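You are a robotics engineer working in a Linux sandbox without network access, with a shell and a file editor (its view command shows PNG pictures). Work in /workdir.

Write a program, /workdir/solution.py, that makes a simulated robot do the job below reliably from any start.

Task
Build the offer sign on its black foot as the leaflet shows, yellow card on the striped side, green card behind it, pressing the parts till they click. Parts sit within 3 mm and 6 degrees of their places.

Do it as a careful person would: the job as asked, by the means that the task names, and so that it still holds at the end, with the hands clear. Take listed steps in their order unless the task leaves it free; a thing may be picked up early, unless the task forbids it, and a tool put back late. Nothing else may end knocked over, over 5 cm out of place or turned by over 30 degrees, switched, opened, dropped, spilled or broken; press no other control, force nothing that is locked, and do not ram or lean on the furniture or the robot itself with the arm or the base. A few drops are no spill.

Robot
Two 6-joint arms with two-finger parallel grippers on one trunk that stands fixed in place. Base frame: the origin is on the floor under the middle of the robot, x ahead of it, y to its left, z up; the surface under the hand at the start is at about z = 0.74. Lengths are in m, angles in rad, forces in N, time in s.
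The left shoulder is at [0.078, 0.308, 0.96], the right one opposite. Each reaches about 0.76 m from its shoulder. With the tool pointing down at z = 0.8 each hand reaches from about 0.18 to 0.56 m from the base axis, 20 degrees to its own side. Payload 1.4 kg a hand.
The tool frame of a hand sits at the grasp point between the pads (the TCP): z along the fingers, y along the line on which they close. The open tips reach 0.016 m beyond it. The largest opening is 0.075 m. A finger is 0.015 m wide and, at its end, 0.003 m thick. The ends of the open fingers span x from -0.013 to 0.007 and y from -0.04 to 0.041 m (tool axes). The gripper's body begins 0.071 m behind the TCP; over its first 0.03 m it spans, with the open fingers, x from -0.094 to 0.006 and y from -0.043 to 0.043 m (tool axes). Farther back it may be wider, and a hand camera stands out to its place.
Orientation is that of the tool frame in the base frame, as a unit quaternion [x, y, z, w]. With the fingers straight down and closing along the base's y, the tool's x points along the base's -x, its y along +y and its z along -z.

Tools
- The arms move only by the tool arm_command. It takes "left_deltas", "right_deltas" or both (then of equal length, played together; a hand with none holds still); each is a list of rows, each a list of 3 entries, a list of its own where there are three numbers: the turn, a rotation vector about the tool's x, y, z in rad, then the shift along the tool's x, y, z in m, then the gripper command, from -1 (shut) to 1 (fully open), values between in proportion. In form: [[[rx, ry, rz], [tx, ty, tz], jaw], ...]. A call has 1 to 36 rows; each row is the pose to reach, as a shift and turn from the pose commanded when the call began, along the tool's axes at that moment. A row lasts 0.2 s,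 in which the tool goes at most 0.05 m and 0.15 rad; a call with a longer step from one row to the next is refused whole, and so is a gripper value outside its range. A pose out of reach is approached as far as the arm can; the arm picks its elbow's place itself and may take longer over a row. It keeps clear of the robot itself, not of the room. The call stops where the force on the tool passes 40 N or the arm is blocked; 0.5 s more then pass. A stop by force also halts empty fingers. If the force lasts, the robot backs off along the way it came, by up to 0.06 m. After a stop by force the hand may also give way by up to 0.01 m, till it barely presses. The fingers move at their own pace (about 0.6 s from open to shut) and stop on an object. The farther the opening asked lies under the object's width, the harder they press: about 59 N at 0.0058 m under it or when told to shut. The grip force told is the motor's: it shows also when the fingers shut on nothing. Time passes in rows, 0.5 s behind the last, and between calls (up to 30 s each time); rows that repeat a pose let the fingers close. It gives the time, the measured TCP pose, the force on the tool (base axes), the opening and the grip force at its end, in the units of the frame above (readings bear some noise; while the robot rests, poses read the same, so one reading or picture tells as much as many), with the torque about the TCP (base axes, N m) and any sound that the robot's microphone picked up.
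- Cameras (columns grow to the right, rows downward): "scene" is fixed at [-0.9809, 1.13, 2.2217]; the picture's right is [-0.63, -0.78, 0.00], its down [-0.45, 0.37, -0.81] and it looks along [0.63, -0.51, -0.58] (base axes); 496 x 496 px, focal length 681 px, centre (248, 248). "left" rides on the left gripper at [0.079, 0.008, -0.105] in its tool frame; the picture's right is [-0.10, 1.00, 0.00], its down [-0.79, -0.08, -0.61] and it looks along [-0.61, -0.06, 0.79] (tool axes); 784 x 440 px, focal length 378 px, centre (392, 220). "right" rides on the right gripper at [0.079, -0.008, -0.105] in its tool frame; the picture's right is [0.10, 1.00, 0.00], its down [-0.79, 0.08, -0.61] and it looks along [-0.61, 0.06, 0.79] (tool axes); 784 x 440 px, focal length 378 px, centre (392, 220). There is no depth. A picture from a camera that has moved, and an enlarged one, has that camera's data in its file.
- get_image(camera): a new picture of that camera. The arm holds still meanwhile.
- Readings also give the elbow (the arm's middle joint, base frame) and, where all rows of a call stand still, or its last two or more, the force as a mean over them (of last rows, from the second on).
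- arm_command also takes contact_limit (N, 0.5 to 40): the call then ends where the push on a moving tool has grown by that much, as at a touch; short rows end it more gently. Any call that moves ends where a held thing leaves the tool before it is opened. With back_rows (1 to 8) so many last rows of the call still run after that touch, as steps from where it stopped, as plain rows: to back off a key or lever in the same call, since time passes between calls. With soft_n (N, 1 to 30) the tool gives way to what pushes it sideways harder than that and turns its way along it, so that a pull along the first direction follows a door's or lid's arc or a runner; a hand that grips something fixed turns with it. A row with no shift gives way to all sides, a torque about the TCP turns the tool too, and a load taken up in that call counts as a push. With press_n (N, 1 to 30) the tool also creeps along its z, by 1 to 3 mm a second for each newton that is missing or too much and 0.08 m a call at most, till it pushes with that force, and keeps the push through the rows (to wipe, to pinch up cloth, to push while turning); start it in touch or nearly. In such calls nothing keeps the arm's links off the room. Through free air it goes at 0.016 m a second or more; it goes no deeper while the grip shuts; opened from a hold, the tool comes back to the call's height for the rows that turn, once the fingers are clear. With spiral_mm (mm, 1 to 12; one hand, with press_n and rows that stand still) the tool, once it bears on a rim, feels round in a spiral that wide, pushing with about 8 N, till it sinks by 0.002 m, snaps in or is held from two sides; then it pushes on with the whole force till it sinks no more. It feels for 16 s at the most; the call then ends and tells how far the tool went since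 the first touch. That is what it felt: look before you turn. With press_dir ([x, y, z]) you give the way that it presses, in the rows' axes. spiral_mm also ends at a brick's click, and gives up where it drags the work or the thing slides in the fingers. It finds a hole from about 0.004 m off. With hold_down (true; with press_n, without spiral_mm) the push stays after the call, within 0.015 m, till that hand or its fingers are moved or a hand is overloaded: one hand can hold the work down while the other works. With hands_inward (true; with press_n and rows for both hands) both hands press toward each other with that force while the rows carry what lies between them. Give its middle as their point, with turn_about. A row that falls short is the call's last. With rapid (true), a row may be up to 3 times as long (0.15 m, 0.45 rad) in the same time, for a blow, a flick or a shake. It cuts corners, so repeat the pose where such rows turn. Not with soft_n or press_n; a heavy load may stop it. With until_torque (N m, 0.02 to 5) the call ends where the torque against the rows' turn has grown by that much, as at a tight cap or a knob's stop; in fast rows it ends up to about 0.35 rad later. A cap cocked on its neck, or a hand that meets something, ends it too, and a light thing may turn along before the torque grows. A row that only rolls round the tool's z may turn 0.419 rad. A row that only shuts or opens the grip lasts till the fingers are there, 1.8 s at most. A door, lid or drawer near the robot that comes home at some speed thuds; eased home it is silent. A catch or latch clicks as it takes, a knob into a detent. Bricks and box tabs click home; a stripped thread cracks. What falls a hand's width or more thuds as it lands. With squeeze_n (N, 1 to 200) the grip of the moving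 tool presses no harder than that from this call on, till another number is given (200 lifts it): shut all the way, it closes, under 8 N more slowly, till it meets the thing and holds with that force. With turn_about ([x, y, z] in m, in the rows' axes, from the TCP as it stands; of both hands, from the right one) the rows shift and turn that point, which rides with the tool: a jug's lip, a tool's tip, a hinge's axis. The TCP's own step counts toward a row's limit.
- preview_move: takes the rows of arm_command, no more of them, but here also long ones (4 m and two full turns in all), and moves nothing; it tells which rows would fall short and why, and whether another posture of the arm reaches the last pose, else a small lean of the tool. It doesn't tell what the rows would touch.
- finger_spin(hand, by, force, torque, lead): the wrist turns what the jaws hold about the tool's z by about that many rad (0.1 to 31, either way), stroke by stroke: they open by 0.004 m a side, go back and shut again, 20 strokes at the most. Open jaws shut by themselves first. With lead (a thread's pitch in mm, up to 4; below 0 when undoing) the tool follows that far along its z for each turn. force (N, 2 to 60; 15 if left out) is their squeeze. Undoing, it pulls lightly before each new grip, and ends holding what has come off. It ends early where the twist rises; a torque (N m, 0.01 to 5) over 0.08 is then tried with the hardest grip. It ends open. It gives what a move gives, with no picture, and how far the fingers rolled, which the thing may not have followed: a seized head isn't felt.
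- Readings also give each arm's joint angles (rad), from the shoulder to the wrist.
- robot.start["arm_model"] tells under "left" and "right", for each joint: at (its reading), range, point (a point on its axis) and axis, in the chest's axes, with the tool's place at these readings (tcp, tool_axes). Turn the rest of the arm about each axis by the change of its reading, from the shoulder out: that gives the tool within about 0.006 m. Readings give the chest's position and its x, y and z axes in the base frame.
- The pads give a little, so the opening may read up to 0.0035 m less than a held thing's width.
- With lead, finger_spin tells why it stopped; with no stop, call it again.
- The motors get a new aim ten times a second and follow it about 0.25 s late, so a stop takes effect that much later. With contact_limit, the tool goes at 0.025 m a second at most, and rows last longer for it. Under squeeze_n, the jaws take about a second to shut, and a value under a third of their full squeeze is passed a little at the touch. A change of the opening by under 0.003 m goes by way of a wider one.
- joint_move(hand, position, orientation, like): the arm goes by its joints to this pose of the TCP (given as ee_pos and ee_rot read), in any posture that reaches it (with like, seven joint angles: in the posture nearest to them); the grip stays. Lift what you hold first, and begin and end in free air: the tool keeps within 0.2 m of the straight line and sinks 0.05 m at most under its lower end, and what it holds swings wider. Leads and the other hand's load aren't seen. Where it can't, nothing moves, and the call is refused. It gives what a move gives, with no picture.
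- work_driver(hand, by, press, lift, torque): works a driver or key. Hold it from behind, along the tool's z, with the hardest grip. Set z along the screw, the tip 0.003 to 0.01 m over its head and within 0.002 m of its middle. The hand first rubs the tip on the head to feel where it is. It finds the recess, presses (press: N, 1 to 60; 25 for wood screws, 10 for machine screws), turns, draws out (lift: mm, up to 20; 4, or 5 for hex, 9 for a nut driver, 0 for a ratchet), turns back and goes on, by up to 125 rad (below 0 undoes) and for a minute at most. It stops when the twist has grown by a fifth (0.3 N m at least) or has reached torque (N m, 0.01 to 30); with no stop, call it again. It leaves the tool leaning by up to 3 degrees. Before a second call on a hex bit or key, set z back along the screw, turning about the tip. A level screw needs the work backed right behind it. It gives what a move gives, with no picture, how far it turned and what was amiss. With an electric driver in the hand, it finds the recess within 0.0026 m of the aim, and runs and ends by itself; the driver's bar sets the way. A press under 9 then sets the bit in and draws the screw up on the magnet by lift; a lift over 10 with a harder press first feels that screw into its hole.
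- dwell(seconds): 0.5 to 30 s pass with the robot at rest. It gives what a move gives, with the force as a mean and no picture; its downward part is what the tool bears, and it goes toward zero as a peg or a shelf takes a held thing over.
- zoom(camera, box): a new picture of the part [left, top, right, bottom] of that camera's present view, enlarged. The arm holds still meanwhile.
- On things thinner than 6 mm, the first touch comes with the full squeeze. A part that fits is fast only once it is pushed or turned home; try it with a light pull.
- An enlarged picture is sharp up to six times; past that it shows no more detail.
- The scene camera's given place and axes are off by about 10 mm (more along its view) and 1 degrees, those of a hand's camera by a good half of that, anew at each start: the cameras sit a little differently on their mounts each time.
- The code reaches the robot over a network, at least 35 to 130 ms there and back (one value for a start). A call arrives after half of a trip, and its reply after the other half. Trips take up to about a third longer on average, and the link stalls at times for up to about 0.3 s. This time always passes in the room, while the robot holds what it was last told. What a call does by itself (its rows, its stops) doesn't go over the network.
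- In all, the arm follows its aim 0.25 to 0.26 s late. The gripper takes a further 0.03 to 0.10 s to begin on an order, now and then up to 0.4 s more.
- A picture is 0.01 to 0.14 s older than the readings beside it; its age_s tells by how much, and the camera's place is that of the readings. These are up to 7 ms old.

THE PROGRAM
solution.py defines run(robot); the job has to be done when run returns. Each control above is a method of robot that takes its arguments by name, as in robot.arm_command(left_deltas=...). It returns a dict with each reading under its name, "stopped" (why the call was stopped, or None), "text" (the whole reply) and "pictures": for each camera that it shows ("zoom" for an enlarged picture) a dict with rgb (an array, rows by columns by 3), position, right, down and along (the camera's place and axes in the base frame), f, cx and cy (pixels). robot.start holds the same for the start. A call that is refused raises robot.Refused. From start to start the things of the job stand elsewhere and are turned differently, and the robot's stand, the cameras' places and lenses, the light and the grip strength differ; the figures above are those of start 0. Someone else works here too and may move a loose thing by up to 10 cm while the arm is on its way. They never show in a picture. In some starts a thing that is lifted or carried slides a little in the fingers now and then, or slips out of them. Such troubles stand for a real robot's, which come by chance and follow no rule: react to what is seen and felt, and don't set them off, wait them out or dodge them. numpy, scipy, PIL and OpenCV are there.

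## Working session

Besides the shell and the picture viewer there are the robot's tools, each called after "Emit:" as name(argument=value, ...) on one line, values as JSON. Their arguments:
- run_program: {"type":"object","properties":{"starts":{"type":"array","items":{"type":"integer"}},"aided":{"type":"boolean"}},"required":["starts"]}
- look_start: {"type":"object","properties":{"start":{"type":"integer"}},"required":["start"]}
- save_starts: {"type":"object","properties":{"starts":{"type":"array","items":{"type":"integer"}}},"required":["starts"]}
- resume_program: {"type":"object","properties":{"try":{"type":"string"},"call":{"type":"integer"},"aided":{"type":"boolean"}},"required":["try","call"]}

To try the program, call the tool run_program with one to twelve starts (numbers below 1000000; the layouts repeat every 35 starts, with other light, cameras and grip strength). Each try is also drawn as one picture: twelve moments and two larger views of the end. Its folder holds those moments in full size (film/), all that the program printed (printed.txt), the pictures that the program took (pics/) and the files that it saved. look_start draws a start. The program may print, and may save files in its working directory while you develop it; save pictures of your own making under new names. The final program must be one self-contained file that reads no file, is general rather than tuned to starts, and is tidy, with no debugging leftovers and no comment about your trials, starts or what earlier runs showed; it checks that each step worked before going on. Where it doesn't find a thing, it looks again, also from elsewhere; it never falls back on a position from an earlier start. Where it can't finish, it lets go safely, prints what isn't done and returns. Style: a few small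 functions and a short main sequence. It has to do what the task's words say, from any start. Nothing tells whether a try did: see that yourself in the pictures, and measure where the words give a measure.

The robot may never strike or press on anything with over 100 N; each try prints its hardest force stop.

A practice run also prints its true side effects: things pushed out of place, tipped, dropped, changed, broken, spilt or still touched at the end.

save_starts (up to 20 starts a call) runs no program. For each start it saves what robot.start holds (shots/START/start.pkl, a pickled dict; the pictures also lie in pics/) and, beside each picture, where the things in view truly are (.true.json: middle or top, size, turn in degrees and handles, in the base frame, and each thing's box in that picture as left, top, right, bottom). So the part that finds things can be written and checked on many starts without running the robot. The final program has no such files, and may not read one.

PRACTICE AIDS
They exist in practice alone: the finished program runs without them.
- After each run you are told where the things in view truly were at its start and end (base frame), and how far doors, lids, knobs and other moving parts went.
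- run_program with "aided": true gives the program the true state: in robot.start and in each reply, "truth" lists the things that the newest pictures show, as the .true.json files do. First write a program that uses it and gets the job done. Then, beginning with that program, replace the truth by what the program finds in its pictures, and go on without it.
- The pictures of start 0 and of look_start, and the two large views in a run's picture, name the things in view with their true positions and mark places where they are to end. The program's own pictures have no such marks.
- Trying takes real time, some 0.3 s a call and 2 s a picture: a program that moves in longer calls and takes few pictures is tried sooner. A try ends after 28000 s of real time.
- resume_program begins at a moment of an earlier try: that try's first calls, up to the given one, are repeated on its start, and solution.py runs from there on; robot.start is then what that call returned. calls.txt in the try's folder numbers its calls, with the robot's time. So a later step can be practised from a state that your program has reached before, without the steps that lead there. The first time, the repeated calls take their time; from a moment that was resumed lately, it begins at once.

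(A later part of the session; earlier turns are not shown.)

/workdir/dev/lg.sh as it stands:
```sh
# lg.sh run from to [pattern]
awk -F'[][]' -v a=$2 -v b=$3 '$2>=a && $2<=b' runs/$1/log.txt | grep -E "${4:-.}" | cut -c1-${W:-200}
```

Emit:
run_program(starts=[269,253,250,271,240,241,242,243,244,245,246,247])

```text
start 269: the program ran to its end; ended at 605 s after 356 calls; force stops 0; side effects: none; picture: runs/060_start269/film.png
truly, at the start (base frame, m): sign foot middle [0.5, -0.088, 0.757], turned -58.0 degrees; pointer arrow middle [0.363, 0.064, 0.751], turned 33.0 degrees; green offer card middle [0.463, 0.078, 0.782], turned -93.0 degrees; yellow offer card middle [0.508, 0.076, 0.782], turned -93.0 degrees; sign stem middle [0.487, -0.193, 0.784], turned -61.0 degrees; card frame middle [0.572, 0.073, 0.817], turned -93.0 degrees; top rail middle [0.326, -0.234, 0.75], turned -83.0 degrees; sale star middle [0.377, -0.116, 0.771], turned -148.0 degrees; parts block middle [0.522, 0.075, 0.758], turned -93.0 degrees; number two block middle [0.61, -0.444, 0.756], turned -85.0 degrees
truly, at the end (base frame, m): sign foot middle [0.514, -0.106, 0.757], turned 15.0 degrees; pointer arrow middle [0.539, -0.099, 0.785], turned 15.0 degrees; green offer card middle [0.513, -0.102, 0.892], turned -166.0 degrees; yellow offer card middle [0.514, -0.11, 0.892], turned -166.0 degrees; sign stem middle [0.514, -0.106, 0.8], turned -76.0 degrees; card frame middle [0.514, -0.106, 0.884], turned -166.0 degrees; top rail middle [0.514, -0.106, 0.94], turned -166.0 degrees; sale star middle [0.514, -0.106, 0.973], turned -166.0 degrees
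The sign is built.

start 253: the program ran to its end; ended at 863 s after 506 calls; force stops 0; side effects: none; picture: runs/060_start253/film.png
truly, at the start (base frame, m): sign foot middle [0.45, -0.014, 0.757], turned -152.0 degrees; pointer arrow middle [0.299, 0.029, 0.751], turned 27.0 degrees; green offer card middle [0.393, 0.166, 0.782], turned -99.0 degrees; yellow offer card middle [0.437, 0.159, 0.782], turned -99.0 degrees; sign stem middle [0.491, -0.138, 0.784], turned -124.0 degrees; card frame middle [0.5, 0.149, 0.817], turned -99.0 degrees; top rail middle [0.354, -0.152, 0.75], turned -176.0 degrees; sale star middle [0.313, 0.239, 0.771], turned 29.0 degrees; number two block middle [0.51, -0.344, 0.756], turned -85.0 degrees; parts block middle [0.45, 0.157, 0.758], turned -99.0 degrees; number nine block middle [0.51, -0.407, 0.756], turned -94.0 degrees; number three block middle [0.582, -0.344, 0.756], turned -91.0 degrees; offer sign leaflet middle [0.696, -0.068, 0.873], turned -103.0 degrees; number six block middle [0.582, -0.407, 0.756], turned -94.0 degrees; number seven block middle [0.51, -0.47, 0.756], turned -99.0 degrees
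truly, at the end (base frame, m): sign foot middle [0.389, -0.043, 0.757], turned -165.0 degrees; pointer arrow middle [0.363, -0.05, 0.785], turned -164.0 degrees; green offer card middle [0.39, -0.048, 0.892], turned -165.0 degrees; yellow offer card middle [0.387, -0.04, 0.892], turned -165.0 degrees; sign stem middle [0.389, -0.043, 0.8], turned -75.0 degrees; card frame middle [0.389, -0.043, 0.884], turned 15.0 degrees; top rail middle [0.389, -0.043, 0.94], turned -165.0 degrees; sale star middle [0.389, -0.043, 0.973], turned -165.0 degrees; number nine block middle [0.51, -0.407, 0.756], turned -94.0 degrees; number seven block middle [0.51, -0.47, 0.756], turned -99.0 degrees; number two block middle [0.51, -0.344, 0.756], turned -85.0 degrees; number six block middle [0.582, -0.407, 0.756], turned -94.0 degrees; number one block middle [0.582, -0.47, 0.756], turned -83.0 degrees; number three block middle [0.582, -0.344, 0.756], turned -91.0 degrees; parts block middle [0.45, 0.157, 0.758], turned -99.0 degrees
The sign is built.

start 250: the program ran to its end; ended at 674 s after 380 calls; force stops 0; side effects: none; picture: runs/060_start250/film.png
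truly, at the start (base frame, m): sign foot middle [0.578, 0.019, 0.757], turned 4.0 degrees; pointer arrow middle [0.4, 0.118, 0.751], turned -150.0 degrees; green offer card middle [0.488, 0.21, 0.782], turned -86.0 degrees; yellow offer card middle [0.533, 0.213, 0.782], turned -86.0 degrees; sign stem middle [0.476, 0.032, 0.784], turned -106.0 degrees; card frame middle [0.597, 0.218, 0.817], turned -86.0 degrees; top rail middle [0.479, -0.156, 0.75], turned 170.0 degrees; sale star middle [0.691, 0.105, 0.771], turned 75.0 degrees; parts block middle [0.547, 0.214, 0.758], turned -86.0 degrees
truly, at the end (base frame, m): sign foot middle [0.407, -0.049, 0.757], turned 89.0 degrees; pointer arrow middle [0.408, -0.023, 0.785], turned 89.0 degrees; green offer card middle [0.403, -0.049, 0.892], turned -92.0 degrees; yellow offer card middle [0.411, -0.049, 0.892], turned -92.0 degrees; sign stem middle [0.407, -0.049, 0.8], turned 88.0 degrees; card frame middle [0.407, -0.049, 0.884], turned -92.0 degrees; top rail middle [0.407, -0.049, 0.94], turned -92.0 degrees; sale star middle [0.407, -0.049, 0.973], turned 88.0 degrees
The sign is built.

start 271: the program ran to its end; ended at 534 s after 307 calls; force stops 0; side effects: none; picture: runs/060_start271/film.png
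truly, at the start (base frame, m): sign foot middle [0.538, -0.185, 0.757], turned -149.0 degrees; pointer arrow middle [0.368, -0.036, 0.751], turned 81.0 degrees; green offer card middle [0.479, 0.026, 0.782], turned -92.0 degrees; yellow offer card middle [0.524, 0.024, 0.782], turned -92.0 degrees; sign stem middle [0.473, -0.276, 0.784], turned -85.0 degrees; card frame middle [0.588, 0.021, 0.817], turned -92.0 degrees; top rail middle [0.384, -0.256, 0.75], turned 101.0 degrees; sale star middle [0.3, -0.248, 0.771], turned 109.0 degrees; number two block middle [0.56, -0.494, 0.756], turned -85.0 degrees
truly, at the end (base frame, m): sign foot middle [0.538, -0.185, 0.757], turned -149.0 degrees; pointer arrow middle [0.515, -0.199, 0.785], turned -149.0 degrees; green offer card middle [0.539, -0.189, 0.892], turned -149.0 degrees; yellow offer card middle [0.536, -0.182, 0.892], turned -149.0 degrees; sign stem middle [0.538, -0.185, 0.8], turned -59.0 degrees; card frame middle [0.538, -0.185, 0.884], turned -149.0 degrees; top rail middle [0.538, -0.185, 0.94], turned 31.0 degrees; sale star middle [0.538, -0.185, 0.973], turned -149.0 degrees; number two block middle [0.56, -0.494, 0.756], turned -85.0 degrees; number nine block middle [0.56, -0.557, 0.756], turned -94.0 degrees
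The sign is built.

start 240: the program ran to its end; ended at 563 s after 335 calls; force stops 0; side effects: none; picture: runs/060_start240/film.png
truly, at the start (base frame, m): sign foot middle [0.384, -0.142, 0.757], turned 69.0 degrees; pointer arrow middle [0.243, 0.053, 0.751], turned -134.0 degrees; green offer card middle [0.385, 0.014, 0.782], turned -85.0 degrees; yellow offer card middle [0.43, 0.018, 0.782], turned -85.0 degrees; sign stem middle [0.388, -0.247, 0.784], turned -97.0 degrees; card frame middle [0.493, 0.023, 0.817], turned -85.0 degrees; top rail middle [0.281, -0.155, 0.75], turned 82.0 degrees; sale star middle [0.402, -0.314, 0.771], turned 10.0 degrees; number two block middle [0.51, -0.494, 0.756], turned -85.0 degrees; offer sign leaflet middle [0.641, -0.202, 0.873], turned -90.0 degrees; parts block middle [0.443, 0.019, 0.758], turned -85.0 degrees; number nine block middle [0.51, -0.557, 0.756], turned -94.0 degrees; number three block middle [0.582, -0.494, 0.756], turned -91.0 degrees
truly, at the end (base frame, m): sign foot middle [0.41, -0.153, 0.757], turned -16.0 degrees; pointer arrow middle [0.436, -0.162, 0.785], turned -17.0 degrees; green offer card middle [0.412, -0.15, 0.892], turned 163.0 degrees; yellow offer card middle [0.41, -0.157, 0.892], turned -17.0 degrees; sign stem middle [0.41, -0.153, 0.8], turned -16.0 degrees; card frame middle [0.41, -0.153, 0.884], turned -17.0 degrees; top rail middle [0.41, -0.153, 0.94], turned -17.0 degrees; sale star middle [0.41, -0.153, 0.973], turned -16.0 degrees; number two block middle [0.51, -0.494, 0.756], turned -85.0 degrees; number nine block middle [0.51, -0.557, 0.756], turned -94.0 degrees; number seven block middle [0.51, -0.62, 0.756], turned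 -99.0 degrees; number three block middle [0.582, -0.494, 0.756], turned -91.0 degrees
The sign is built.

start 241: the program ran to its end; ended at 542 s after 296 calls; force stops 0; side effects: none; picture: runs/060_start241/film.png
truly, at the start (base frame, m): sign foot middle [0.437, -0.109, 0.757], turned -91.0 degrees; pointer arrow middle [0.313, 0.024, 0.751], turned -1.0 degrees; green offer card middle [0.414, 0.038, 0.782], turned -72.0 degrees; yellow offer card middle [0.457, 0.052, 0.782], turned -72.0 degrees; sign stem middle [0.332, -0.117, 0.784], turned -75.0 degrees; card frame middle [0.517, 0.072, 0.817], turned -72.0 degrees; top rail middle [0.289, -0.205, 0.75], turned 137.0 degrees; sale star middle [0.32, 0.101, 0.771], turned 133.0 degrees; number two block middle [0.51, -0.444, 0.756], turned -85.0 degrees; number nine block middle [0.51, -0.507, 0.756], turned -94.0 degrees; number three block middle [0.582, -0.444, 0.756], turned -91.0 degrees; parts block middle [0.47, 0.057, 0.758], turned -72.0 degrees; offer sign leaflet middle [0.699, -0.096, 0.873], turned -92.0 degrees
truly, at the end (base frame, m): sign foot middle [0.437, -0.109, 0.757], turned -91.0 degrees; pointer arrow middle [0.437, -0.136, 0.785], turned -91.0 degrees; green offer card middle [0.441, -0.109, 0.892], turned -91.0 degrees; yellow offer card middle [0.433, -0.109, 0.892], turned -90.0 degrees; sign stem middle [0.437, -0.109, 0.8], turned -1.0 degrees; card frame middle [0.437, -0.109, 0.884], turned -91.0 degrees; top rail middle [0.437, -0.109, 0.94], turned -91.0 degrees; sale star middle [0.437, -0.109, 0.973], turned 89.0 degrees; number two block middle [0.51, -0.444, 0.756], turned -85.0 degrees; number nine block middle [0.51, -0.507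, 0.756], turned -94.0 degrees; number seven block middle [0.51, -0.57, 0.756], turned -99.0 degrees; number three block middle [0.582, -0.444, 0.756], turned -91.0 degrees; number six block middle [0.582, -0.507, 0.756], turned -94.0 degrees
The sign is built.

start 242: the program ran to its end; ended at 535 s after 300 calls; force stops 0; side effects: none; picture: runs/060_start242/film.png
truly, at the start (base frame, m): sign foot middle [0.479, -0.196, 0.757], turned 62.0 degrees; pointer arrow middle [0.358, 0.114, 0.751], turned 172.0 degrees; green offer card middle [0.38, -0.03, 0.782], turned -82.0 degrees; yellow offer card middle [0.425, -0.023, 0.782], turned -82.0 degrees; sign stem middle [0.389, -0.148, 0.784], turned -122.0 degrees; card frame middle [0.488, -0.014, 0.817], turned -82.0 degrees; top rail middle [0.295, -0.243, 0.75], turned -169.0 degrees; sale star middle [0.246, -0.14, 0.771], turned 14.0 degrees; number two block middle [0.51, -0.444, 0.756], turned -85.0 degrees; parts block middle [0.438, -0.021, 0.758], turned -82.0 degrees; number nine block middle [0.51, -0.507, 0.756], turned -94.0 degrees; number seven block middle [0.51, -0.57, 0.756], turned -99.0 degrees; number six block middle [0.582, -0.507, 0.756], turned -94.0 degrees
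truly, at the end (base frame, m): sign foot middle [0.477, -0.296, 0.757], turned 120.0 degrees; pointer arrow middle [0.464, -0.273, 0.785], turned 119.0 degrees; green offer card middle [0.474, -0.298, 0.892], turned 119.0 degrees; yellow offer card middle [0.481, -0.294, 0.892], turned 119.0 degrees; sign stem middle [0.477, -0.296, 0.8], turned -151.0 degrees; card frame middle [0.477, -0.296, 0.884], turned 119.0 degrees; top rail middle [0.477, -0.296, 0.94], turned -61.0 degrees; sale star middle [0.477, -0.296, 0.973], turned 119.0 degrees; number two block middle [0.51, -0.444, 0.756], turned -85.0 degrees; number nine block middle [0.51, -0.507, 0.756], turned -94.0 degrees; number seven block middle [0.51, -0.57, 0.756], turned -99.0 degrees; number three block middle [0.582, -0.444, 0.756], turned -91.0 degrees; number six block middle [0.582, -0.507, 0.756], turned -94.0 degrees
The sign is built.

start 243: the program ran to its end; ended at 755 s after 393 calls; force stops 0; side effects: none; picture: runs/060_start243/film.png
truly, at the start (base frame, m): sign foot middle [0.385, 0.059, 0.757], turned -120.0 degrees; pointer arrow middle [0.316, -0.129, 0.751], turned 174.0 degrees; green offer card middle [0.308, 0.219, 0.782], turned -91.0 degrees; yellow offer card middle [0.353, 0.218, 0.782], turned -91.0 degrees; sign stem middle [0.43, -0.048, 0.784], turned -76.0 degrees; card frame middle [0.416, 0.217, 0.817], turned -91.0 degrees; top rail middle [0.2, 0.09, 0.75], turned 75.0 degrees; sale star middle [0.23, -0.17, 0.771], turned -82.0 degrees; parts block middle [0.366, 0.218, 0.758], turned -91.0 degrees; offer sign leaflet middle [0.622, 0.067, 0.873], turned -85.0 degrees; number two block middle [0.46, -0.294, 0.756], turned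 -85.0 degrees; number three block middle [0.532, -0.294, 0.756], turned -91.0 degrees; number nine block middle [0.46, -0.357, 0.756], turned -94.0 degrees
truly, at the end (base frame, m): sign foot middle [0.385, 0.059, 0.757], turned -120.0 degrees; pointer arrow middle [0.371, 0.036, 0.785], turned -120.0 degrees; green offer card middle [0.388, 0.056, 0.892], turned -121.0 degrees; yellow offer card middle [0.381, 0.062, 0.892], turned 59.0 degrees; sign stem middle [0.385, 0.059, 0.8], turned -30.0 degrees; card frame middle [0.385, 0.059, 0.884], turned -121.0 degrees; top rail middle [0.385, 0.059, 0.94], turned 59.0 degrees; sale star middle [0.385, 0.059, 0.973], turned -121.0 degrees; number seven block middle [0.46, -0.42, 0.756], turned -99.0 degrees; number nine block middle [0.46, -0.357, 0.756], turned -94.0 degrees; parts block middle [0.366, 0.219, 0.758], turned -91.0 degrees; number two block middle [0.46, -0.294, 0.756], turned -85.0 degrees; number one block middle [0.532, -0.42, 0.756], turned -83.0 degrees; number six block middle [0.532, -0.357, 0.756], turned -94.0 degrees; number three block middle [0.532, -0.294, 0.756], turned -91.0 degrees
truly, parts that move: light switch rocker turns from -7 (shut) to 7 (open) degrees: 7 at the start, 7 to 7 on the way, 7 at the end
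The sign is built.

start 244: the program ran to its end; ended at 493 s after 309 calls; force stops 0; side effects: none; picture: runs/060_start244/film.png
truly, at the start (base frame, m): sign foot middle [0.5, 0.06, 0.757], turned -113.0 degrees; pointer arrow middle [0.31, 0.245, 0.751], turned 115.0 degrees; green offer card middle [0.408, 0.235, 0.782], turned -94.0 degrees; yellow offer card middle [0.453, 0.232, 0.782], turned -94.0 degrees; sign stem middle [0.359, -0.007, 0.784], turned -68.0 degrees; card frame middle [0.516, 0.228, 0.817], turned -94.0 degrees; top rail middle [0.266, 0.107, 0.75], turned 108.0 degrees; sale star middle [0.461, -0.102, 0.771], turned 141.0 degrees; parts block middle [0.466, 0.231, 0.758], turned -94.0 degrees; number two block middle [0.51, -0.294, 0.756], turned -85.0 degrees; number nine block middle [0.51, -0.357, 0.756], turned -94.0 degrees; number three block middle [0.582, -0.294, 0.756], turned -91.0 degrees
truly, at the end (base frame, m): sign foot middle [0.462, 0.042, 0.757], turned 150.0 degrees; pointer arrow middle [0.438, 0.055, 0.785], turned 149.0 degrees; green offer card middle [0.459, 0.038, 0.892], turned -31.0 degrees; yellow offer card middle [0.463, 0.045, 0.892], turned -31.0 degrees; sign stem middle [0.462, 0.042, 0.8], turned -30.0 degrees; card frame middle [0.462, 0.042, 0.884], turned -31.0 degrees; top rail middle [0.462, 0.042, 0.94], turned 149.0 degrees; sale star middle [0.462, 0.042, 0.973], turned 149.0 degrees; number seven block middle [0.51, -0.42, 0.756], turned -99.0 degrees; number nine block middle [0.51, -0.357, 0.756], turned -94.0 degrees; number two block middle [0.51, -0.294, 0.756], turned -85.0 degrees; parts block middle [0.466, 0.231, 0.758], turned -94.0 degrees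; number one block middle [0.582, -0.42, 0.756], turned -83.0 degrees; number six block middle [0.582, -0.357, 0.756], turned -94.0 degrees
The sign is built.

start 245: the program ran to its end; ended at 581 s after 326 calls; force stops 0; side effects: none; picture: runs/060_start245/film.png
truly, at the start (base frame, m): sign foot middle [0.512, -0.103, 0.757], turned -85.0 degrees; pointer arrow middle [0.318, -0.083, 0.751], turned -31.0 degrees; green offer card middle [0.465, 0.056, 0.782], turned -94.0 degrees; yellow offer card middle [0.51, 0.053, 0.782], turned -94.0 degrees; sign stem middle [0.348, -0.148, 0.784], turned -128.0 degrees; card frame middle [0.573, 0.049, 0.817], turned -94.0 degrees; top rail middle [0.415, -0.098, 0.75], turned 74.0 degrees; sale star middle [0.378, 0.002, 0.771], turned -163.0 degrees; number two block middle [0.56, -0.444, 0.756], turned -85.0 degrees; parts block middle [0.523, 0.052, 0.758], turned -94.0 degrees; number nine block middle [0.56, -0.507, 0.756], turned -94.0 degrees; number three block middle [0.632, -0.444, 0.756], turned -91.0 degrees
truly, at the end (base frame, m): sign foot middle [0.471, -0.234, 0.757], turned -151.0 degrees; pointer arrow middle [0.448, -0.247, 0.785], turned -151.0 degrees; green offer card middle [0.473, -0.238, 0.892], turned -151.0 degrees; yellow offer card middle [0.469, -0.23, 0.892], turned -151.0 degrees; sign stem middle [0.471, -0.234, 0.8], turned -151.0 degrees; card frame middle [0.471, -0.234, 0.884], turned -151.0 degrees; top rail middle [0.471, -0.234, 0.94], turned 29.0 degrees; sale star middle [0.471, -0.234, 0.973], turned -151.0 degrees; number two block middle [0.56, -0.444, 0.756], turned -85.0 degrees; number nine block middle [0.56, -0.507, 0.756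], turned -94.0 degrees; number seven block middle [0.56, -0.57, 0.756], turned -99.0 degrees
The sign is built.

start 246: the program ran to its end; ended at 599 s after 346 calls; force stops 0; side effects: none; picture: runs/060_start246/film.png
truly, at the start (base frame, m): sign foot middle [0.483, -0.098, 0.757], turned -72.0 degrees; pointer arrow middle [0.331, 0.074, 0.751], turned -10.0 degrees; green offer card middle [0.418, 0.062, 0.782], turned -92.0 degrees; yellow offer card middle [0.463, 0.06, 0.782], turned -92.0 degrees; sign stem middle [0.343, -0.074, 0.784], turned -64.0 degrees; card frame middle [0.527, 0.058, 0.817], turned -92.0 degrees; top rail middle [0.51, -0.334, 0.75], turned 10.0 degrees; sale star middle [0.317, -0.258, 0.771], turned 24.0 degrees; parts block middle [0.477, 0.06, 0.758], turned -92.0 degrees; number two block middle [0.56, -0.444, 0.756], turned -85.0 degrees; number nine block middle [0.56, -0.507, 0.756], turned -94.0 degrees; offer sign leaflet middle [0.73, -0.123, 0.873], turned -93.0 degrees; number three block middle [0.632, -0.444, 0.756], turned -91.0 degrees
truly, at the end (base frame, m): sign foot middle [0.46, -0.136, 0.757], turned 15.0 degrees; pointer arrow middle [0.485, -0.13, 0.785], turned 15.0 degrees; green offer card middle [0.458, -0.132, 0.892], turned -165.0 degrees; yellow offer card middle [0.461, -0.14, 0.892], turned -165.0 degrees; sign stem middle [0.46, -0.136, 0.8], turned -75.0 degrees; card frame middle [0.46, -0.136, 0.884], turned -165.0 degrees; top rail middle [0.46, -0.136, 0.94], turned 15.0 degrees; sale star middle [0.46, -0.136, 0.973], turned 14.0 degrees; number two block middle [0.56, -0.444, 0.756], turned -85.0 degrees; number nine block middle [0.56, -0.507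, 0.756], turned -94.0 degrees; number seven block middle [0.56, -0.57, 0.756], turned -99.0 degrees
The sign is built.

start 247: the program ran to its end; ended at 544 s after 321 calls; force stops 0; side effects: none; picture: runs/060_start247/film.png
truly, at the start (base frame, m): sign foot middle [0.509, -0.085, 0.757], turned -93.0 degrees; pointer arrow middle [0.36, 0.028, 0.751], turned 39.0 degrees; green offer card middle [0.447, 0.077, 0.782], turned -92.0 degrees; yellow offer card middle [0.492, 0.075, 0.782], turned -92.0 degrees; sign stem middle [0.425, -0.084, 0.784], turned -119.0 degrees; card frame middle [0.555, 0.073, 0.817], turned -92.0 degrees; top rail middle [0.331, -0.193, 0.75], turned 62.0 degrees; sale star middle [0.408, -0.191, 0.771], turned 133.0 degrees; parts block middle [0.505, 0.075, 0.758], turned -92.0 degrees; number two block middle [0.56, -0.444, 0.756], turned -85.0 degrees; number nine block middle [0.56, -0.507, 0.756], turned -94.0 degrees; number three block middle [0.632, -0.444, 0.756], turned -91.0 degrees
truly, at the end (base frame, m): sign foot middle [0.509, -0.137, 0.757], turned 29.0 degrees; pointer arrow middle [0.531, -0.124, 0.785], turned 30.0 degrees; green offer card middle [0.507, -0.134, 0.892], turned -151.0 degrees; yellow offer card middle [0.51, -0.141, 0.892], turned -151.0 degrees; sign stem middle [0.509, -0.137, 0.8], turned -151.0 degrees; card frame middle [0.509, -0.137, 0.884], turned -151.0 degrees; top rail middle [0.509, -0.137, 0.94], turned 29.0 degrees; sale star middle [0.509, -0.137, 0.973], turned -151.0 degrees; number two block middle [0.56, -0.444, 0.756], turned -85.0 degrees; number nine block middle [0.56, -0.507, 0.756], turned -94.0 degrees; number seven block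 middle [0.56, -0.57, 0.756], turned -99.0 degrees
The sign is built.
```

```bash
cd /workdir; wc -l solution.py; for r in runs/060_*; do echo == $r; W=190 sh dev/lg.sh $(basename $r) 0 9999 'TROUBLE|NOTE|cpu' | sed -E 's/array//; s/ +/ /g' | head -24; done
```

```text
2026 solution.py
== runs/060_start240
[81] TROUBLE arrow the arrow is not where it was
[335] cpu 95
== runs/060_start241
[296] cpu 115
== runs/060_start242
[300] cpu 88
== runs/060_start243
[20] NOTE drag 9.0 ('left', [[0.202, 0.107, 0.767], [0.299, 0.081, 0.767]], ([ 0., 0., -1.]))
[218] NOTE meeting 31.8 [ 0.546 -0.121 1.155]
[225] TROUBLE yellow card the yellow card is not where it was
[236] NOTE meeting 31.8 [ 0.419 -0.222 1.146]
[242] TROUBLE yellow card the yellow card is not where it was
[249] NOTE meeting 32.1 [0.335 0.009 1.105]
[266] NOTE meeting 32.2 [ 0.506 -0.06 1.123]
[282] NOTE meeting 6.5 [ 0.306 -0.028 1.072]
[393] cpu 172
== runs/060_start244
[145] TROUBLE frame the stem is not seen where it should be
[309] cpu 92
== runs/060_start245
[25] TROUBLE foot the foot is not where it was
[326] cpu 119
== runs/060_start246
[346] cpu 88
== runs/060_start247
[321] cpu 89
== runs/060_start250
[42] TROUBLE foot the right arm was stopped: stopped in row 14 (right hand): the arm was blocked; the commanded pose is now the measured one
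[82] TROUBLE stem the left arm was stopped: stopped in row 15 (left hand): the held thing left the tool; the commanded pose is now the measured one
[117] NOTE meeting 4.3 [0.532 0.12 1.073]
[380] cpu 114
== runs/060_start253
[25] TROUBLE foot the foot is not where it was
[49] TROUBLE foot the right arm was stopped: stopped in row 15 (right hand): the arm was blocked; the commanded pose is now the measured one
[281] TROUBLE arrow the arrow would not go in
[506] cpu 147
== runs/060_start269
[356] cpu 104
== runs/060_start271
[307] cpu 75
```

```bash
cd /workdir; ls; wc -l src/*.py solution.py; ls runs | tail -15
```

```text
dev
pics
runs
shots
solution.py
src
start0
   162 src/a_geom.py
   125 src/b_shape.py
   113 src/c_parts.py
   190 src/d_see.py
   128 src/e_world.py
   201 src/f_rig.py
   249 src/g_find.py
   357 src/h_plan.py
   467 src/i_job.py
  2026 solution.py
  4018 total
059_start237
059_start238
059_start239
060_start240
060_start241
060_start242
060_start243
060_start244
060_start245
060_start246
060_start247
060_start250
060_start253
060_start269
060_start271
```

```bash
cd /workdir; W=220 sh dev/lg.sh 060_start253 38 53; echo ------; W=220 sh dev/lg.sh 060_start250 32 46
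```

```text
[38]     fit r f822 foot q0.73 sh0.35 n371 su3 e1.65
[39]     settle [-0.95  1.84  3.74] 0.33
[40]     settle [-0.59  0.46  0.74] 0.23
[41]     fit r f796 foot q0.76 sh0.59 n534 su9 e1.70
[42]     settle [0.54 1.05 3.23] 0.41
[43]     settle [-1.19  1.02 -0.93] 0.21
[44]     settle [-0.74  0.29 -0.54] 0.22
[45]     fit r f641 foot q0.78 sh0.96 n657 su3 e1.71
[45]     settle [-0.11 -0.21 -1.13] 0.18
[46] gripped foot 0.0299
[47] TEXT stopped in row 15 (right hand): the arm was blocked; the commanded pose is now the measured one ['stops so far: 1', 'stopped in row 15 (right hand): the arm was blocked; the commanded pose is now the measured o
[49] TROUBLE foot the right arm was stopped: stopped in row 15 (right hand): the arm was blocked; the commanded pose is now the measured one
[51]     fit l f2245 foot q0.67 sh0.64 n345 su2 e1.73
[51]     fit r f645 foot q0.77 sh0.93 n645 su3 e1.70
[51]   path right 0.003 2 False
[52] TEXT None ['stops so far: 1']
[53]     fit r f378 foot q0.22 sh0.95 n371 su4 e1.59
[53]     fit r f378 star q0.67 sh1.00 n72 su0 e1.59
[53]     fit r f378 block q0.66 sh0.86 n115 su2 e1.59
[53]   path left 0.0005 1 True
------
[32]     settle [ 0.68 -0.13  3.24] 0.41
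[33]     settle [ 0.12 -0.68  0.12] 0.37
[34]     fit r f627 foot q0.79 sh0.81 n543 su1 e1.05
[34]     settle [ 0.42 -0.9   0.22] 0.29
[35]     settle [0.9  0.01 1.27] 0.22
[36]     settle [-0.43 -1.17 -1.93] 0.21
[37]     settle [-1.61 -0.7  -1.65] 0.44
[38]     settle [ 0.02  0.04 -0.97] 0.1
[39] gripped foot 0.03
[40] TEXT stopped in row 14 (right hand): the arm was blocked; the commanded pose is now the measured one ['stops so far: 1', 'stopped in row 14 (right hand): the arm was blocked; the commanded pose is now the measured o
[42] TROUBLE foot the right arm was stopped: stopped in row 14 (right hand): the arm was blocked; the commanded pose is now the measured one
[43] TEXT None ['stops so far: 1']
[45]     fit l f2245 foot q0.70 sh0.81 n396 su4 e1.73
[45]     fit r f628 foot q0.77 sh0.73 n498 su6 e1.01
[45]   path right 0.003 3 True
[46] TEXT None ['stops so far: 1']
```

```bash
cd /workdir; cat src/i_job.py
```

```text
# ---------------------------------------------------------------- looking

IN_HAND = spread(1.5, 0.3, 1.5, 0.5, 2, 0.5)
SLIDE = spread(6, 0.5, 6, 1, 10, 1)
PUSHED = spread(15, 15, 0.3, 0.1, 0.1, 10)
SEATED = spread(0.5, 0.5, 1, 0.8, 0.8, 1.5)
ASKEW = spread(1.5, 1.5, 5, 3, 3, 4)
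ATTEMPTS = 7


def check_way_up(rig, pictures, name):
    """A part that has fallen may have been taken up the wrong way round, which only its peg shows."""
    world, flip, evidence = rig.world, pose(REVERSIBLE[name] * UP, (np.pi, 0, 0)), 0.0
    for picture in pictures:
        T, doubt, _ = world.between(picture.side + ' camera', name)
        for sign, guess in ((-1, T), (1, T @ flip)):
            fit = Fit(picture, SHAPES[name], rig.screens(picture.side, name), guess, doubt, guess, (1.0,))
            evidence += sign * (fit.quality - 0.4) * fit.outline.count
    log('  way up', name, round(evidence, 1))  #D
    if evidence > 8:
        world.put(name, world.base[name], world.local[name] @ flip, IN_HAND)
        raise Trouble(f'the {name} is held upside down')


def look(rig, sides, names, framed=None):
    """Measures these things, each after what it rests on, in one picture from each of these hands."""
    world, seen = rig.world, {}
    pictures = [rig.shoot(side, corners(world, framed or names)) for side in sides]
    for name in [thing for name in names for thing in world.stack(name)]:
        if name not in seen:
            base = world.base[name]
            seen[name] = rig.measure(pictures, name, SLIDE if base in SIDES else PUSHED if base is None else ASKEW)
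            if base in SIDES and name in REVERSIBLE and has_fallen(rig, name):
                check_way_up(rig, pictures, name)
    return seen


def survey(rig):
    world = rig.world
    for name, (place, doubt) in ON_BLOCK.items():
        world.put(name, 'block', pose(place), doubt)
    find(rig, list(BEACONS))
    look(rig, SIDES, list(ON_BLOCK), list(ON_BLOCK) + ['block'])
    rig.room.append((LEAFLET, pose((corners(world, world.scene())[:, 0].max() + 0.02, 0, 0))))


# ---------------------------------------------------------------- taking and moving

def empty_first(rig):
    return sorted(SIDES, key=lambda side: bool(rig.held(side)))


def go_home(rig):
    for side in empty_first(rig):
        rig.travel(side, HOME[side])


def withdrawn(rig, side, tool, distance):
    """The tool pose drawn back by this distance, as far as the arm reaches: upward, or along the fingers if it came that way."""
    way = -tool[:3, 2] if rig.axial[side] else UP
    while distance > 0.01 and room(rig.world.joints_for(side, pose(distance * way) @ tool)) < 0.02:
        distance -= 0.005
    return pose(distance * way) @ tool


def withdraw(rig, side, distance, pace):
    rig.glide(side, withdrawn(rig, side, rig.world.where(side), distance), pace)


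def approach(rig, grasp, stop):
    """Brings the open hand to the part, looking at it on the way, till it is this far short of the grip."""
    world, side, name = rig.world, grasp.side, grasp.name
    planned = world.where(name)
    rig.grip(side, min(OPEN, grasp.width + JAW_ROOM))
    rig.travel(side, world.joints_for(side, withdrawn(rig, side, planned @ grasp.grip, WAY_IN)))
    for distance in (0.022, stop, stop):
        seen = any(any(look(rig, [eye], [name], world.stack(name)[-2:]).values()) for eye in (side, OTHER[side]))
        moved, turned = gap(planned, world.where(name))
        if not seen or moved > 0.015 or turned > 12 * DEG:
            raise Trouble(f'the {name} is not where it was')
        tool = withdrawn(rig, side, world.where(name) @ grasp.grip, distance)
        if gap(world.where(side), tool)[0] > 4 * MM:
            rig.glide(side, tool, 0.008)
        rig.settle(side, tool, 0.8 * MM if distance == stop else 2 * MM)


def close_on(rig, grasp):
    """Takes hold of a part; for one that lies flat the fingertips go right down onto the table."""
    world, side, name = rig.world, grasp.side, grasp.name
    if grasp.cost == np.inf:
        raise Trouble(f'no way to take hold of the {name}')
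    log('STEP', name, round(grasp.cost, 1), grasp.side, grasp.grip[:3, 3], round(np.arctan2(-grasp.grip[2, 0], -grasp.grip[2, 2]) / DEG))  #D
    rig.tried.append(grasp)
    rig.axial[side], flat = grasp.axial, apply(world.where(name), SHAPES[name].corners)[:, 2].max() < TABLE + 0.008
    if not world.carrier(name):
        rig.travel(OTHER[side], HOME[OTHER[side]])
    approach(rig, grasp, 0.004 * flat)
    if flat:
        rig.glide(side, drawn_back(world.where(name) @ grasp.grip, -0.006), 0.002)
    rig.grip(side, 0.0)
    log('gripped', name, world.width[side])  #D
    if not -0.004 < world.width[side] - grasp.width < min(0.002, 0.3 * grasp.width):
        raise Trouble(f'the fingers missed the {name}')
    world.put(name, side, inv(grasp.turn @ grasp.grip), IN_HAND * (1 + grasp.axial))
    rig.holding = grasp._replace(grip=grasp.turn @ grasp.grip)


def take(rig, grasp, lift):
    close_on(rig, grasp)
    withdraw(rig, grasp.side, lift, 0.008)
    look(rig, SIDES, [grasp.name])


def let_go(rig, side):
    rig.drive(side, [rig.world.joints[side]], hold=1)
    rig.grip(side, min(OPEN, rig.world.width[side] + 0.016))
    withdraw(rig, side, 0.045, 0.01)


def hand_over(rig, name):
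    """Passes the part to the other hand in mid-air."""
    world, giver = rig.world, rig.world.carrier(name)
    cost, place, grasp = plan_meeting(rig, rig.holding._replace(grip=inv(world.local[name])), seat_of(world, name))
    if cost == np.inf:
        raise Trouble(f'no way to hand the {name} over')
    log('NOTE meeting', round(cost, 1), place[:3, 3])  #D
    rig.travel(grasp.side, HOME[grasp.side])
    rig.travel(giver, world.joints_for(giver, place @ inv(world.local[name])), 0.03)
    look(rig, [giver], [name])
    close_on(rig, grasp)
    rig.axial[giver] = True
    let_go(rig, giver)
    look(rig, SIDES, [name])
    rig.travel(giver, HOME[giver])


def drag(rig, name, side, stroke):
    """Drags a part that cannot be gripped where it lies, pressing lightly on it with the shut fingertips, and shakes them free."""
    world, planned = rig.world, rig.world.where(name)
    rig.strokes.append(drawn_back(stroke, -0.016)[:, :3, 3])
    go_home(rig)
    rig.grip(side, 0.0)
    rig.travel(side, world.joints_for(side, raised(stroke[0], 0.03)))
    look(rig, [side], [name])
    shift = world.where(name)[:3, 3] - planned[:3, 3]
    if norm(shift) < 0.015:
        stroke = pose(shift) @ stroke
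        rig.glide(side, raised(stroke[0], 0.006), 0.005)
        rig.settle(side, raised(stroke[0], 0.006), 2 * MM)
        rig.drive(side, [rig.pushing(side, rig.joints_for(side, tool), -5) for tool in stroke], 0.005)
        rig.glide(side, raised(stroke[-1], 0.002), 0.004)
        for width in (0.005, 0.0) * 2:
            rig.grip(side, width)
        rig.glide(side, raised(stroke[-1], 0.04), 0.01)
    rig.travel(side, HOME[side])
    rig.grip(side, OPEN)
    find(rig, [name])


def put_down(rig, name, goal):
    """Sets the held part on the table."""
    world, side = rig.world, rig.world.carrier(name)
    rig.travel(side, world.joints_for(side, raised(goal, 0.02) @ inv(world.local[name])), 0.02)
    look(rig, [side], [name])
    tool = goal @ inv(world.local[name])
    rig.glide(side, raised(tool, 0.004), 0.008)
    rig.settle(side, raised(tool, 0.004), 1.5 * MM)
    rig.glide(side, raised(tool, -0.004), 0.002)
    world.put(name, None, goal, 3 * ON_TABLE)
    let_go(rig, side)
    if not look(rig, [side], [name])[name]:
        raise Trouble(f'the {name} does not stand where it was put')


def set_aside(rig, name):
    """Lays the held part on the nearest free bit of table, upright if its grip allows."""
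    world, side, grip = rig.world, rig.world.carrier(name), inv(rig.world.local[name])
    tool = grip if grip[2, 2] < -0.75 else DOWN
    lowest = min(apply(tool @ inv(grip), SHAPES[name].corners)[:, 2].min(), tool[2, 3] - 0.018)
    spots, costs = free_spots(rig, world.scene(), name)
    tools = spots @ raised(tool, 0.002 - lowest)
    costs = costs + strain(world, side, tools) + 10 * norm(tools[:, :2, 3] - world.where(side)[:2, 3])
    tool = next((tool for tool in tools[np.argsort(costs)] if crowding_cost(rig, side, tool, OPEN, placed(world.scene(name))) < 2), None)
    if tool is None:
        raise Trouble(f'no room to lay the {name} down')
    rig.axial[side] = False
    rig.travel(side, world.joints_for(side, raised(tool, 0.02)), 0.02)
    rig.glide(side, tool, 0.004)
    rig.lose(name)
    let_go(rig, side)


# ---------------------------------------------------------------- setting a part

def seat_of(world, name, height=0.0):
    return world.where(PARTS[name].mate) @ raised(PARTS[name].seat, height)


def offset(world, name):
    """The part's twist away from its seat."""
    return to_twist(inv(seat_of(world, name)) @ world.where(name))


def over_seat(world, name, height):
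    """The tool pose that holds the part at this height over its seat."""
    return seat_of(world, name, height) @ inv(world.local[name])


def watch(rig, name):
    """Both cameras measure the part and its mate."""
    mate = PARTS[name].mate
    seen = look(rig, SIDES, [mate, name])
    log('  off', name, (offset(rig.world, name) / spread(1, 1, 1, 1, 1, 1)).round(2),  #D
        (np.sqrt(np.diag(rig.world.between(PARTS[name].mate, name)[1])) / spread(1, 1, 1, 1, 1, 1)).round(2))  #D
    for thing in (mate, name):
        if not seen[thing]:
            raise Trouble(f'the {thing} is not seen where it should be')


def post_watcher(rig, name, across):
    """Posts the free hand's camera where it sees the part and its mate, across that hand's present line of sight."""
    world, side = rig.world, OTHER[rig.world.carrier(name)]
    points = np.vstack([apply(world.where(thing), SHAPES[thing].dots[::3]) for thing in (name, PARTS[name].mate)])
    points = points[abs(points[:, 2] - world.where(name)[2, 3] + 0.007) < 0.04]
    rig.grip(side, OPEN)
    rig.travel(side, plan_watch(rig, side, points, world.where(across + ' camera')[:3, 3] - points.mean(0)))
    world.loosen(name, 0.5 * IN_HAND)
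    watch(rig, name)


def bring(rig, name):
    """Holds the part over its place."""
    world, part, side = rig.world, PARTS[name], rig.world.carrier(name)
    rig.axial[side] = False
    rig.travel(side, world.joints_for(side, over_seat(world, name, part.clear + 0.014)), 0.03)
    post_watcher(rig, name, side)
    rig.glide(side, over_seat(world, name, part.clear + 0.008), 0.005)
    rig.settle(name, seat_of(world, name, part.clear + 0.008), 1.5 * MM)


def sink(rig, name, heights, trim, pace):
    """Aims the held part at these heights over its seat, with a trim for the joints; gives the height that it gets to."""
    world, side = rig.world, rig.world.carrier(name)
    rig.drive(side, [rig.joints_for(side, over_seat(world, name, height)) + trim for height in heights], pace, hold=1)
    log('  sink' if len(heights) == 1 else '    swoop', round(heights[-1] / MM, 1), (offset(world, name) / spread(1, 1, 1, 1, 1, 1)).round(2), np.round(LAST[side + '_contact_force'], 1), (trim / DEG).round(2))  #D
    return offset(world, name)[2]


def line_up(rig, name, trim, aside):
    """Lowers the part to just over the opening, trimming the command until both cameras see it arrive there.

    It always comes from above, so that the joints' friction is the same as on its way in.
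    """
    world, part, side = rig.world, PARTS[name], rig.world.carrier(name)
    hover = part.entry + 0.0025

    def miss():
        off = offset(world, name) - np.r_[aside, hover, 0, 0, 0]
        return max(norm(off[:2]) + part.span * abs(off[5]), 0.3 * abs(off[2]), 0.04 * norm(off[3:5]))
    for k in range(14):
        sink(rig, name, (hover + 0.008, hover), trim, 0.002)
        if miss() < part.play * (1.2 + k / 8) or k % 5 == 4:
            watch(rig, name)
            if miss() < part.play * (1 + k / 8):
                break
        goal = seat_of(world, name, hover) @ pose((*aside, 0)) @ inv(world.local[name])
        trim = trim + 0.6 * (world.joints_for(side, goal) - world.joints[side])
    return trim


def enter(rig, name):
    """Lowers the part lightly into the opening; where it lands on the rim, it looks from elsewhere and tries again, more and more widely."""
    part, trim = PARTS[name], np.zeros(6)
    for k in range(12):
        trim = line_up(rig, name, trim, 0.1 * MM * k * np.array([np.cos(2.4 * k), np.sin(2.4 * k)]))
        if sink(rig, name, [part.entry - 0.006], trim, 0.7 * MM) < part.entry - 0.0028:
            return trim
        rig.world.loosen(name, 0.15 * IN_HAND)
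        if k % 3 == 1:
            sink(rig, name, [part.entry + 0.01], trim, 0.003)
            post_watcher(rig, name, OTHER[rig.world.carrier(name)])
    raise Trouble(f'the {name} would not go in')


def slide_down(rig, name, trim):
    """Lowers the part the rest of the way; the soft arm may trail its command as long as the part keeps going."""
    part = PARTS[name]
    for height in np.linspace(part.entry - 0.007, part.short, int((part.entry - part.short) / 0.009) + 1)[1:]:
        before, after = offset(rig.world, name)[2], sink(rig, name, [height], trim, 0.003)
        if after > height + (0.02 if after < before - 0.003 else 0.011):
            raise Trouble(f'the {name} jams')


def press_home(rig, name, catches):
    """Pushes the held part down, harder and harder till it snaps, or lightly if it has no catch; then lets go. True if it snapped."""
    world, side, part, heard = rig.world, rig.world.carrier(name), PARTS[name], rig.snaps
    q = rig.joints_for(side, over_seat(world, name, part.short))
    for force in (5, 9, 13) if part.snaps else () if part.short else (4,):
        rig.drive(side, [rig.pushing(side, q, -force, world.where(name)[:3, 3])], 0.003, hold=2)
        log('  press', force, (offset(world, name) / spread(1, 1, 1, 1, 1, 1)).round(2), LAST[side + '_mean force'], rig.catches)  #D
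        if rig.snaps > heard or rig.catches >= catches:
            break
    rig.drive(side, [world.joints[side]], 0.006)
    world.put(name, part.mate, part.seat, SEATED)
    let_go(rig, side)
    watch(rig, name)
    log('SET', name, rig.catches)  #D
    return rig.snaps > heard


def is_seated(world, name, high=0.002):
    off = offset(world, name)
    return not world.carrier(name) and norm(off[:2]) < 0.0025 and abs(off[2]) < high and norm(off[3:]) < 5 * DEG


# ---------------------------------------------------------------- the job

def best_grasp(rig, name):
    seat = seat_of(rig.world, name)
    grasp = plan_grasp(rig, rig.world.scene(), name, seat)
    return grasp if grasp.cost < 30 else min(grasp, plan_pinch(rig, name, seat), key=lambda grasp: grasp.cost)


def make_handy(rig, name):
    """Sets a part that lies awkwardly down elsewhere, or drags it there; true if it did."""
    upright = abs(rig.world.where(name)[2, 2]) > 0.8
    if upright and name in BEACONS and (move := plan_shift(rig, name, seat_of(rig.world, name))):
        take(rig, move, 0.03)
        put_down(rig, name, move.goal)
    elif (name in SQUAT or not upright) and (plan := plan_drag(rig, name)):
        drag(rig, name, *plan)
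    else:
        return False
    return True


def can_set(rig, name):
    """Whether the part, as it now sits in the fingers, can be brought over its seat and into it."""
    world, part = rig.world, PARTS[name]
    reach = [room(world.joints_for(rig.holding.side, over_seat(world, name, height))) for height in (part.short, part.clear + 0.014)]
    return rig.holding.goal is not None and min(reach) > 0


def fetch(rig, name):
    """Gets the part into a grip in which it can be set, by way of the table or the other hand if it lies awkwardly."""
    world, part = rig.world, PARTS[name]
    if not world.carrier(name):
        grasp = best_grasp(rig, name)
        if grasp.cost > 22 and make_handy(rig, name):
            grasp = best_grasp(rig, name)
        take(rig, grasp, max(0.03, part.clear + 0.015 - offset(world, name)[2]) if world.base[name] == part.mate else 0.03)
    for _ in range(4):
        if can_set(rig, name):
            return
        hand_over(rig, name)
    raise Trouble(f'no grip in which to set the {name}')


def back_off(rig):
    """Draws both hands away from things, as far as they can go; a hand that still holds a part keeps it."""
    world = rig.world
    for side in empty_first(rig):
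        if rig.held(side) and world.width[side] < 0.15 * rig.holding.width:
            rig.lose(rig.held(side))
        name = rig.held(side)
        if not name and not rig.jaw[side]:
            rig.grip(side, min(OPEN, world.width[side] + 0.016))
        with contextlib.suppress(Trouble):
            if name in STEPS and 'foot' in world.base and norm(offset(world, name)[:2]) < 0.01:
                withdraw(rig, side, max(0.02, PARTS[name].clear + 0.02 - offset(world, name)[2]), 0.006)
            elif clearance(world.arm(side), placed(world.scene(name))) < 0.02:
                withdraw(rig, side, 0.045, 0.006)


def recover(rig, name):
    """Backs off and finds the foot and the part anew; a part that is not seen in the hand is given up and looked for."""
    world = rig.world
    back_off(rig)
    if world.carrier(name):
        world.loosen(name, SLIDE)
        if not look(rig, SIDES, [name])[name]:
            go_home(rig)
            set_aside(rig, name)
    roots = dict.fromkeys(world.stack(thing)[0] for thing in ('foot', name))
    find(rig, [root for root in roots if not world.carrier(root)])
    if not world.carrier(name) and not look(rig, SIDES, [name])[name]:
        find(rig, [name])
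    go_home(rig)


def persist(rig, step, name):
    """Does a step; after a mishap it recovers and tries again."""
    for attempt in range(ATTEMPTS):
        try:
            if attempt:
                recover(rig, name)
            return step(rig, name)
        except (Trouble, rig.robot.Refused) as trouble:
            log('TROUBLE', name, trouble)  #D
            if attempt == ATTEMPTS - 1:
                raise


def draw_near(rig, name):
    """Drags a part out while neither hand could grip it where it stands, even with the earlier parts gone."""
    for _ in range(3):
        picks = grip_costs(rig, rig.world.scene('foot', *STEPS[:STEPS.index(name)]), name)
        if min(costs.min() for costs in picks.values()) < np.inf or not (plan := plan_drag(rig, name)):
            return
        drag(rig, name, *plan)


def place_foot(rig, name):
    """Moves the foot to where both arms can work on it, unless it stands well."""
    if not rig.world.carrier(name) and (move := plan_foot(rig)):
        take(rig, move, 0.02)
    if rig.world.carrier(name):
        put_down(rig, name, rig.holding.goal)


def add_part(rig, name):
    """Sets a part; then it, and any below it, is pressed again while it stands proud or a catch is open."""
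    world, catches = rig.world, sum(PARTS[step].snaps for step in STEPS[:STEPS.index(name) + 1])
    below, snapped = world.stack(PARTS[name].mate)[:0:-1], False
    if not is_seated(world, name, high=0.006):
        fetch(rig, name)
        bring(rig, name)
        slide_down(rig, name, enter(rig, name))
        snapped = press_home(rig, name, catches)
    for thing in below + [name] if snapped else [name] + below:
        if not is_seated(world, thing, high=0.006):
            raise Trouble(f'the {thing} is not in its place')
        if not is_seated(world, thing) or PARTS[thing].snaps and rig.catches < catches:
            close_on(rig, plan_regrasp(rig, thing))
            press_home(rig, thing, catches)
    if not is_seated(world, name) or rig.catches < catches:
        raise Trouble(f'the {name} is not home')
    if world.base[name] is None:
        world.put(name, PARTS[name].mate, PARTS[name].seat, SEATED)


def stand_down(rig):
    """Lays down what is still held and takes both hands out of the way."""
    for side in empty_first(rig):
        try:
            back_off(rig)
            if rig.held(side):
                set_aside(rig, rig.held(side))
            rig.travel(side, HOME[side])
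        except (Trouble, rig.robot.Refused) as trouble:
            print(f'The {side} hand stays where it is: {trouble}.')


def run(robot):
    rig, to_do = Rig(robot), list(STEPS)
    try:
        survey(rig)
        for name in SQUAT:
            persist(rig, draw_near, name)
        persist(rig, place_foot, 'foot')
        while to_do:
            persist(rig, add_part, to_do[0])
            del to_do[0]
        print('The sign is built.')
    except (Trouble, robot.Refused) as trouble:
        print(f'Not set: {", ".join(to_do)} ({trouble}).')
    stand_down(rig)
```

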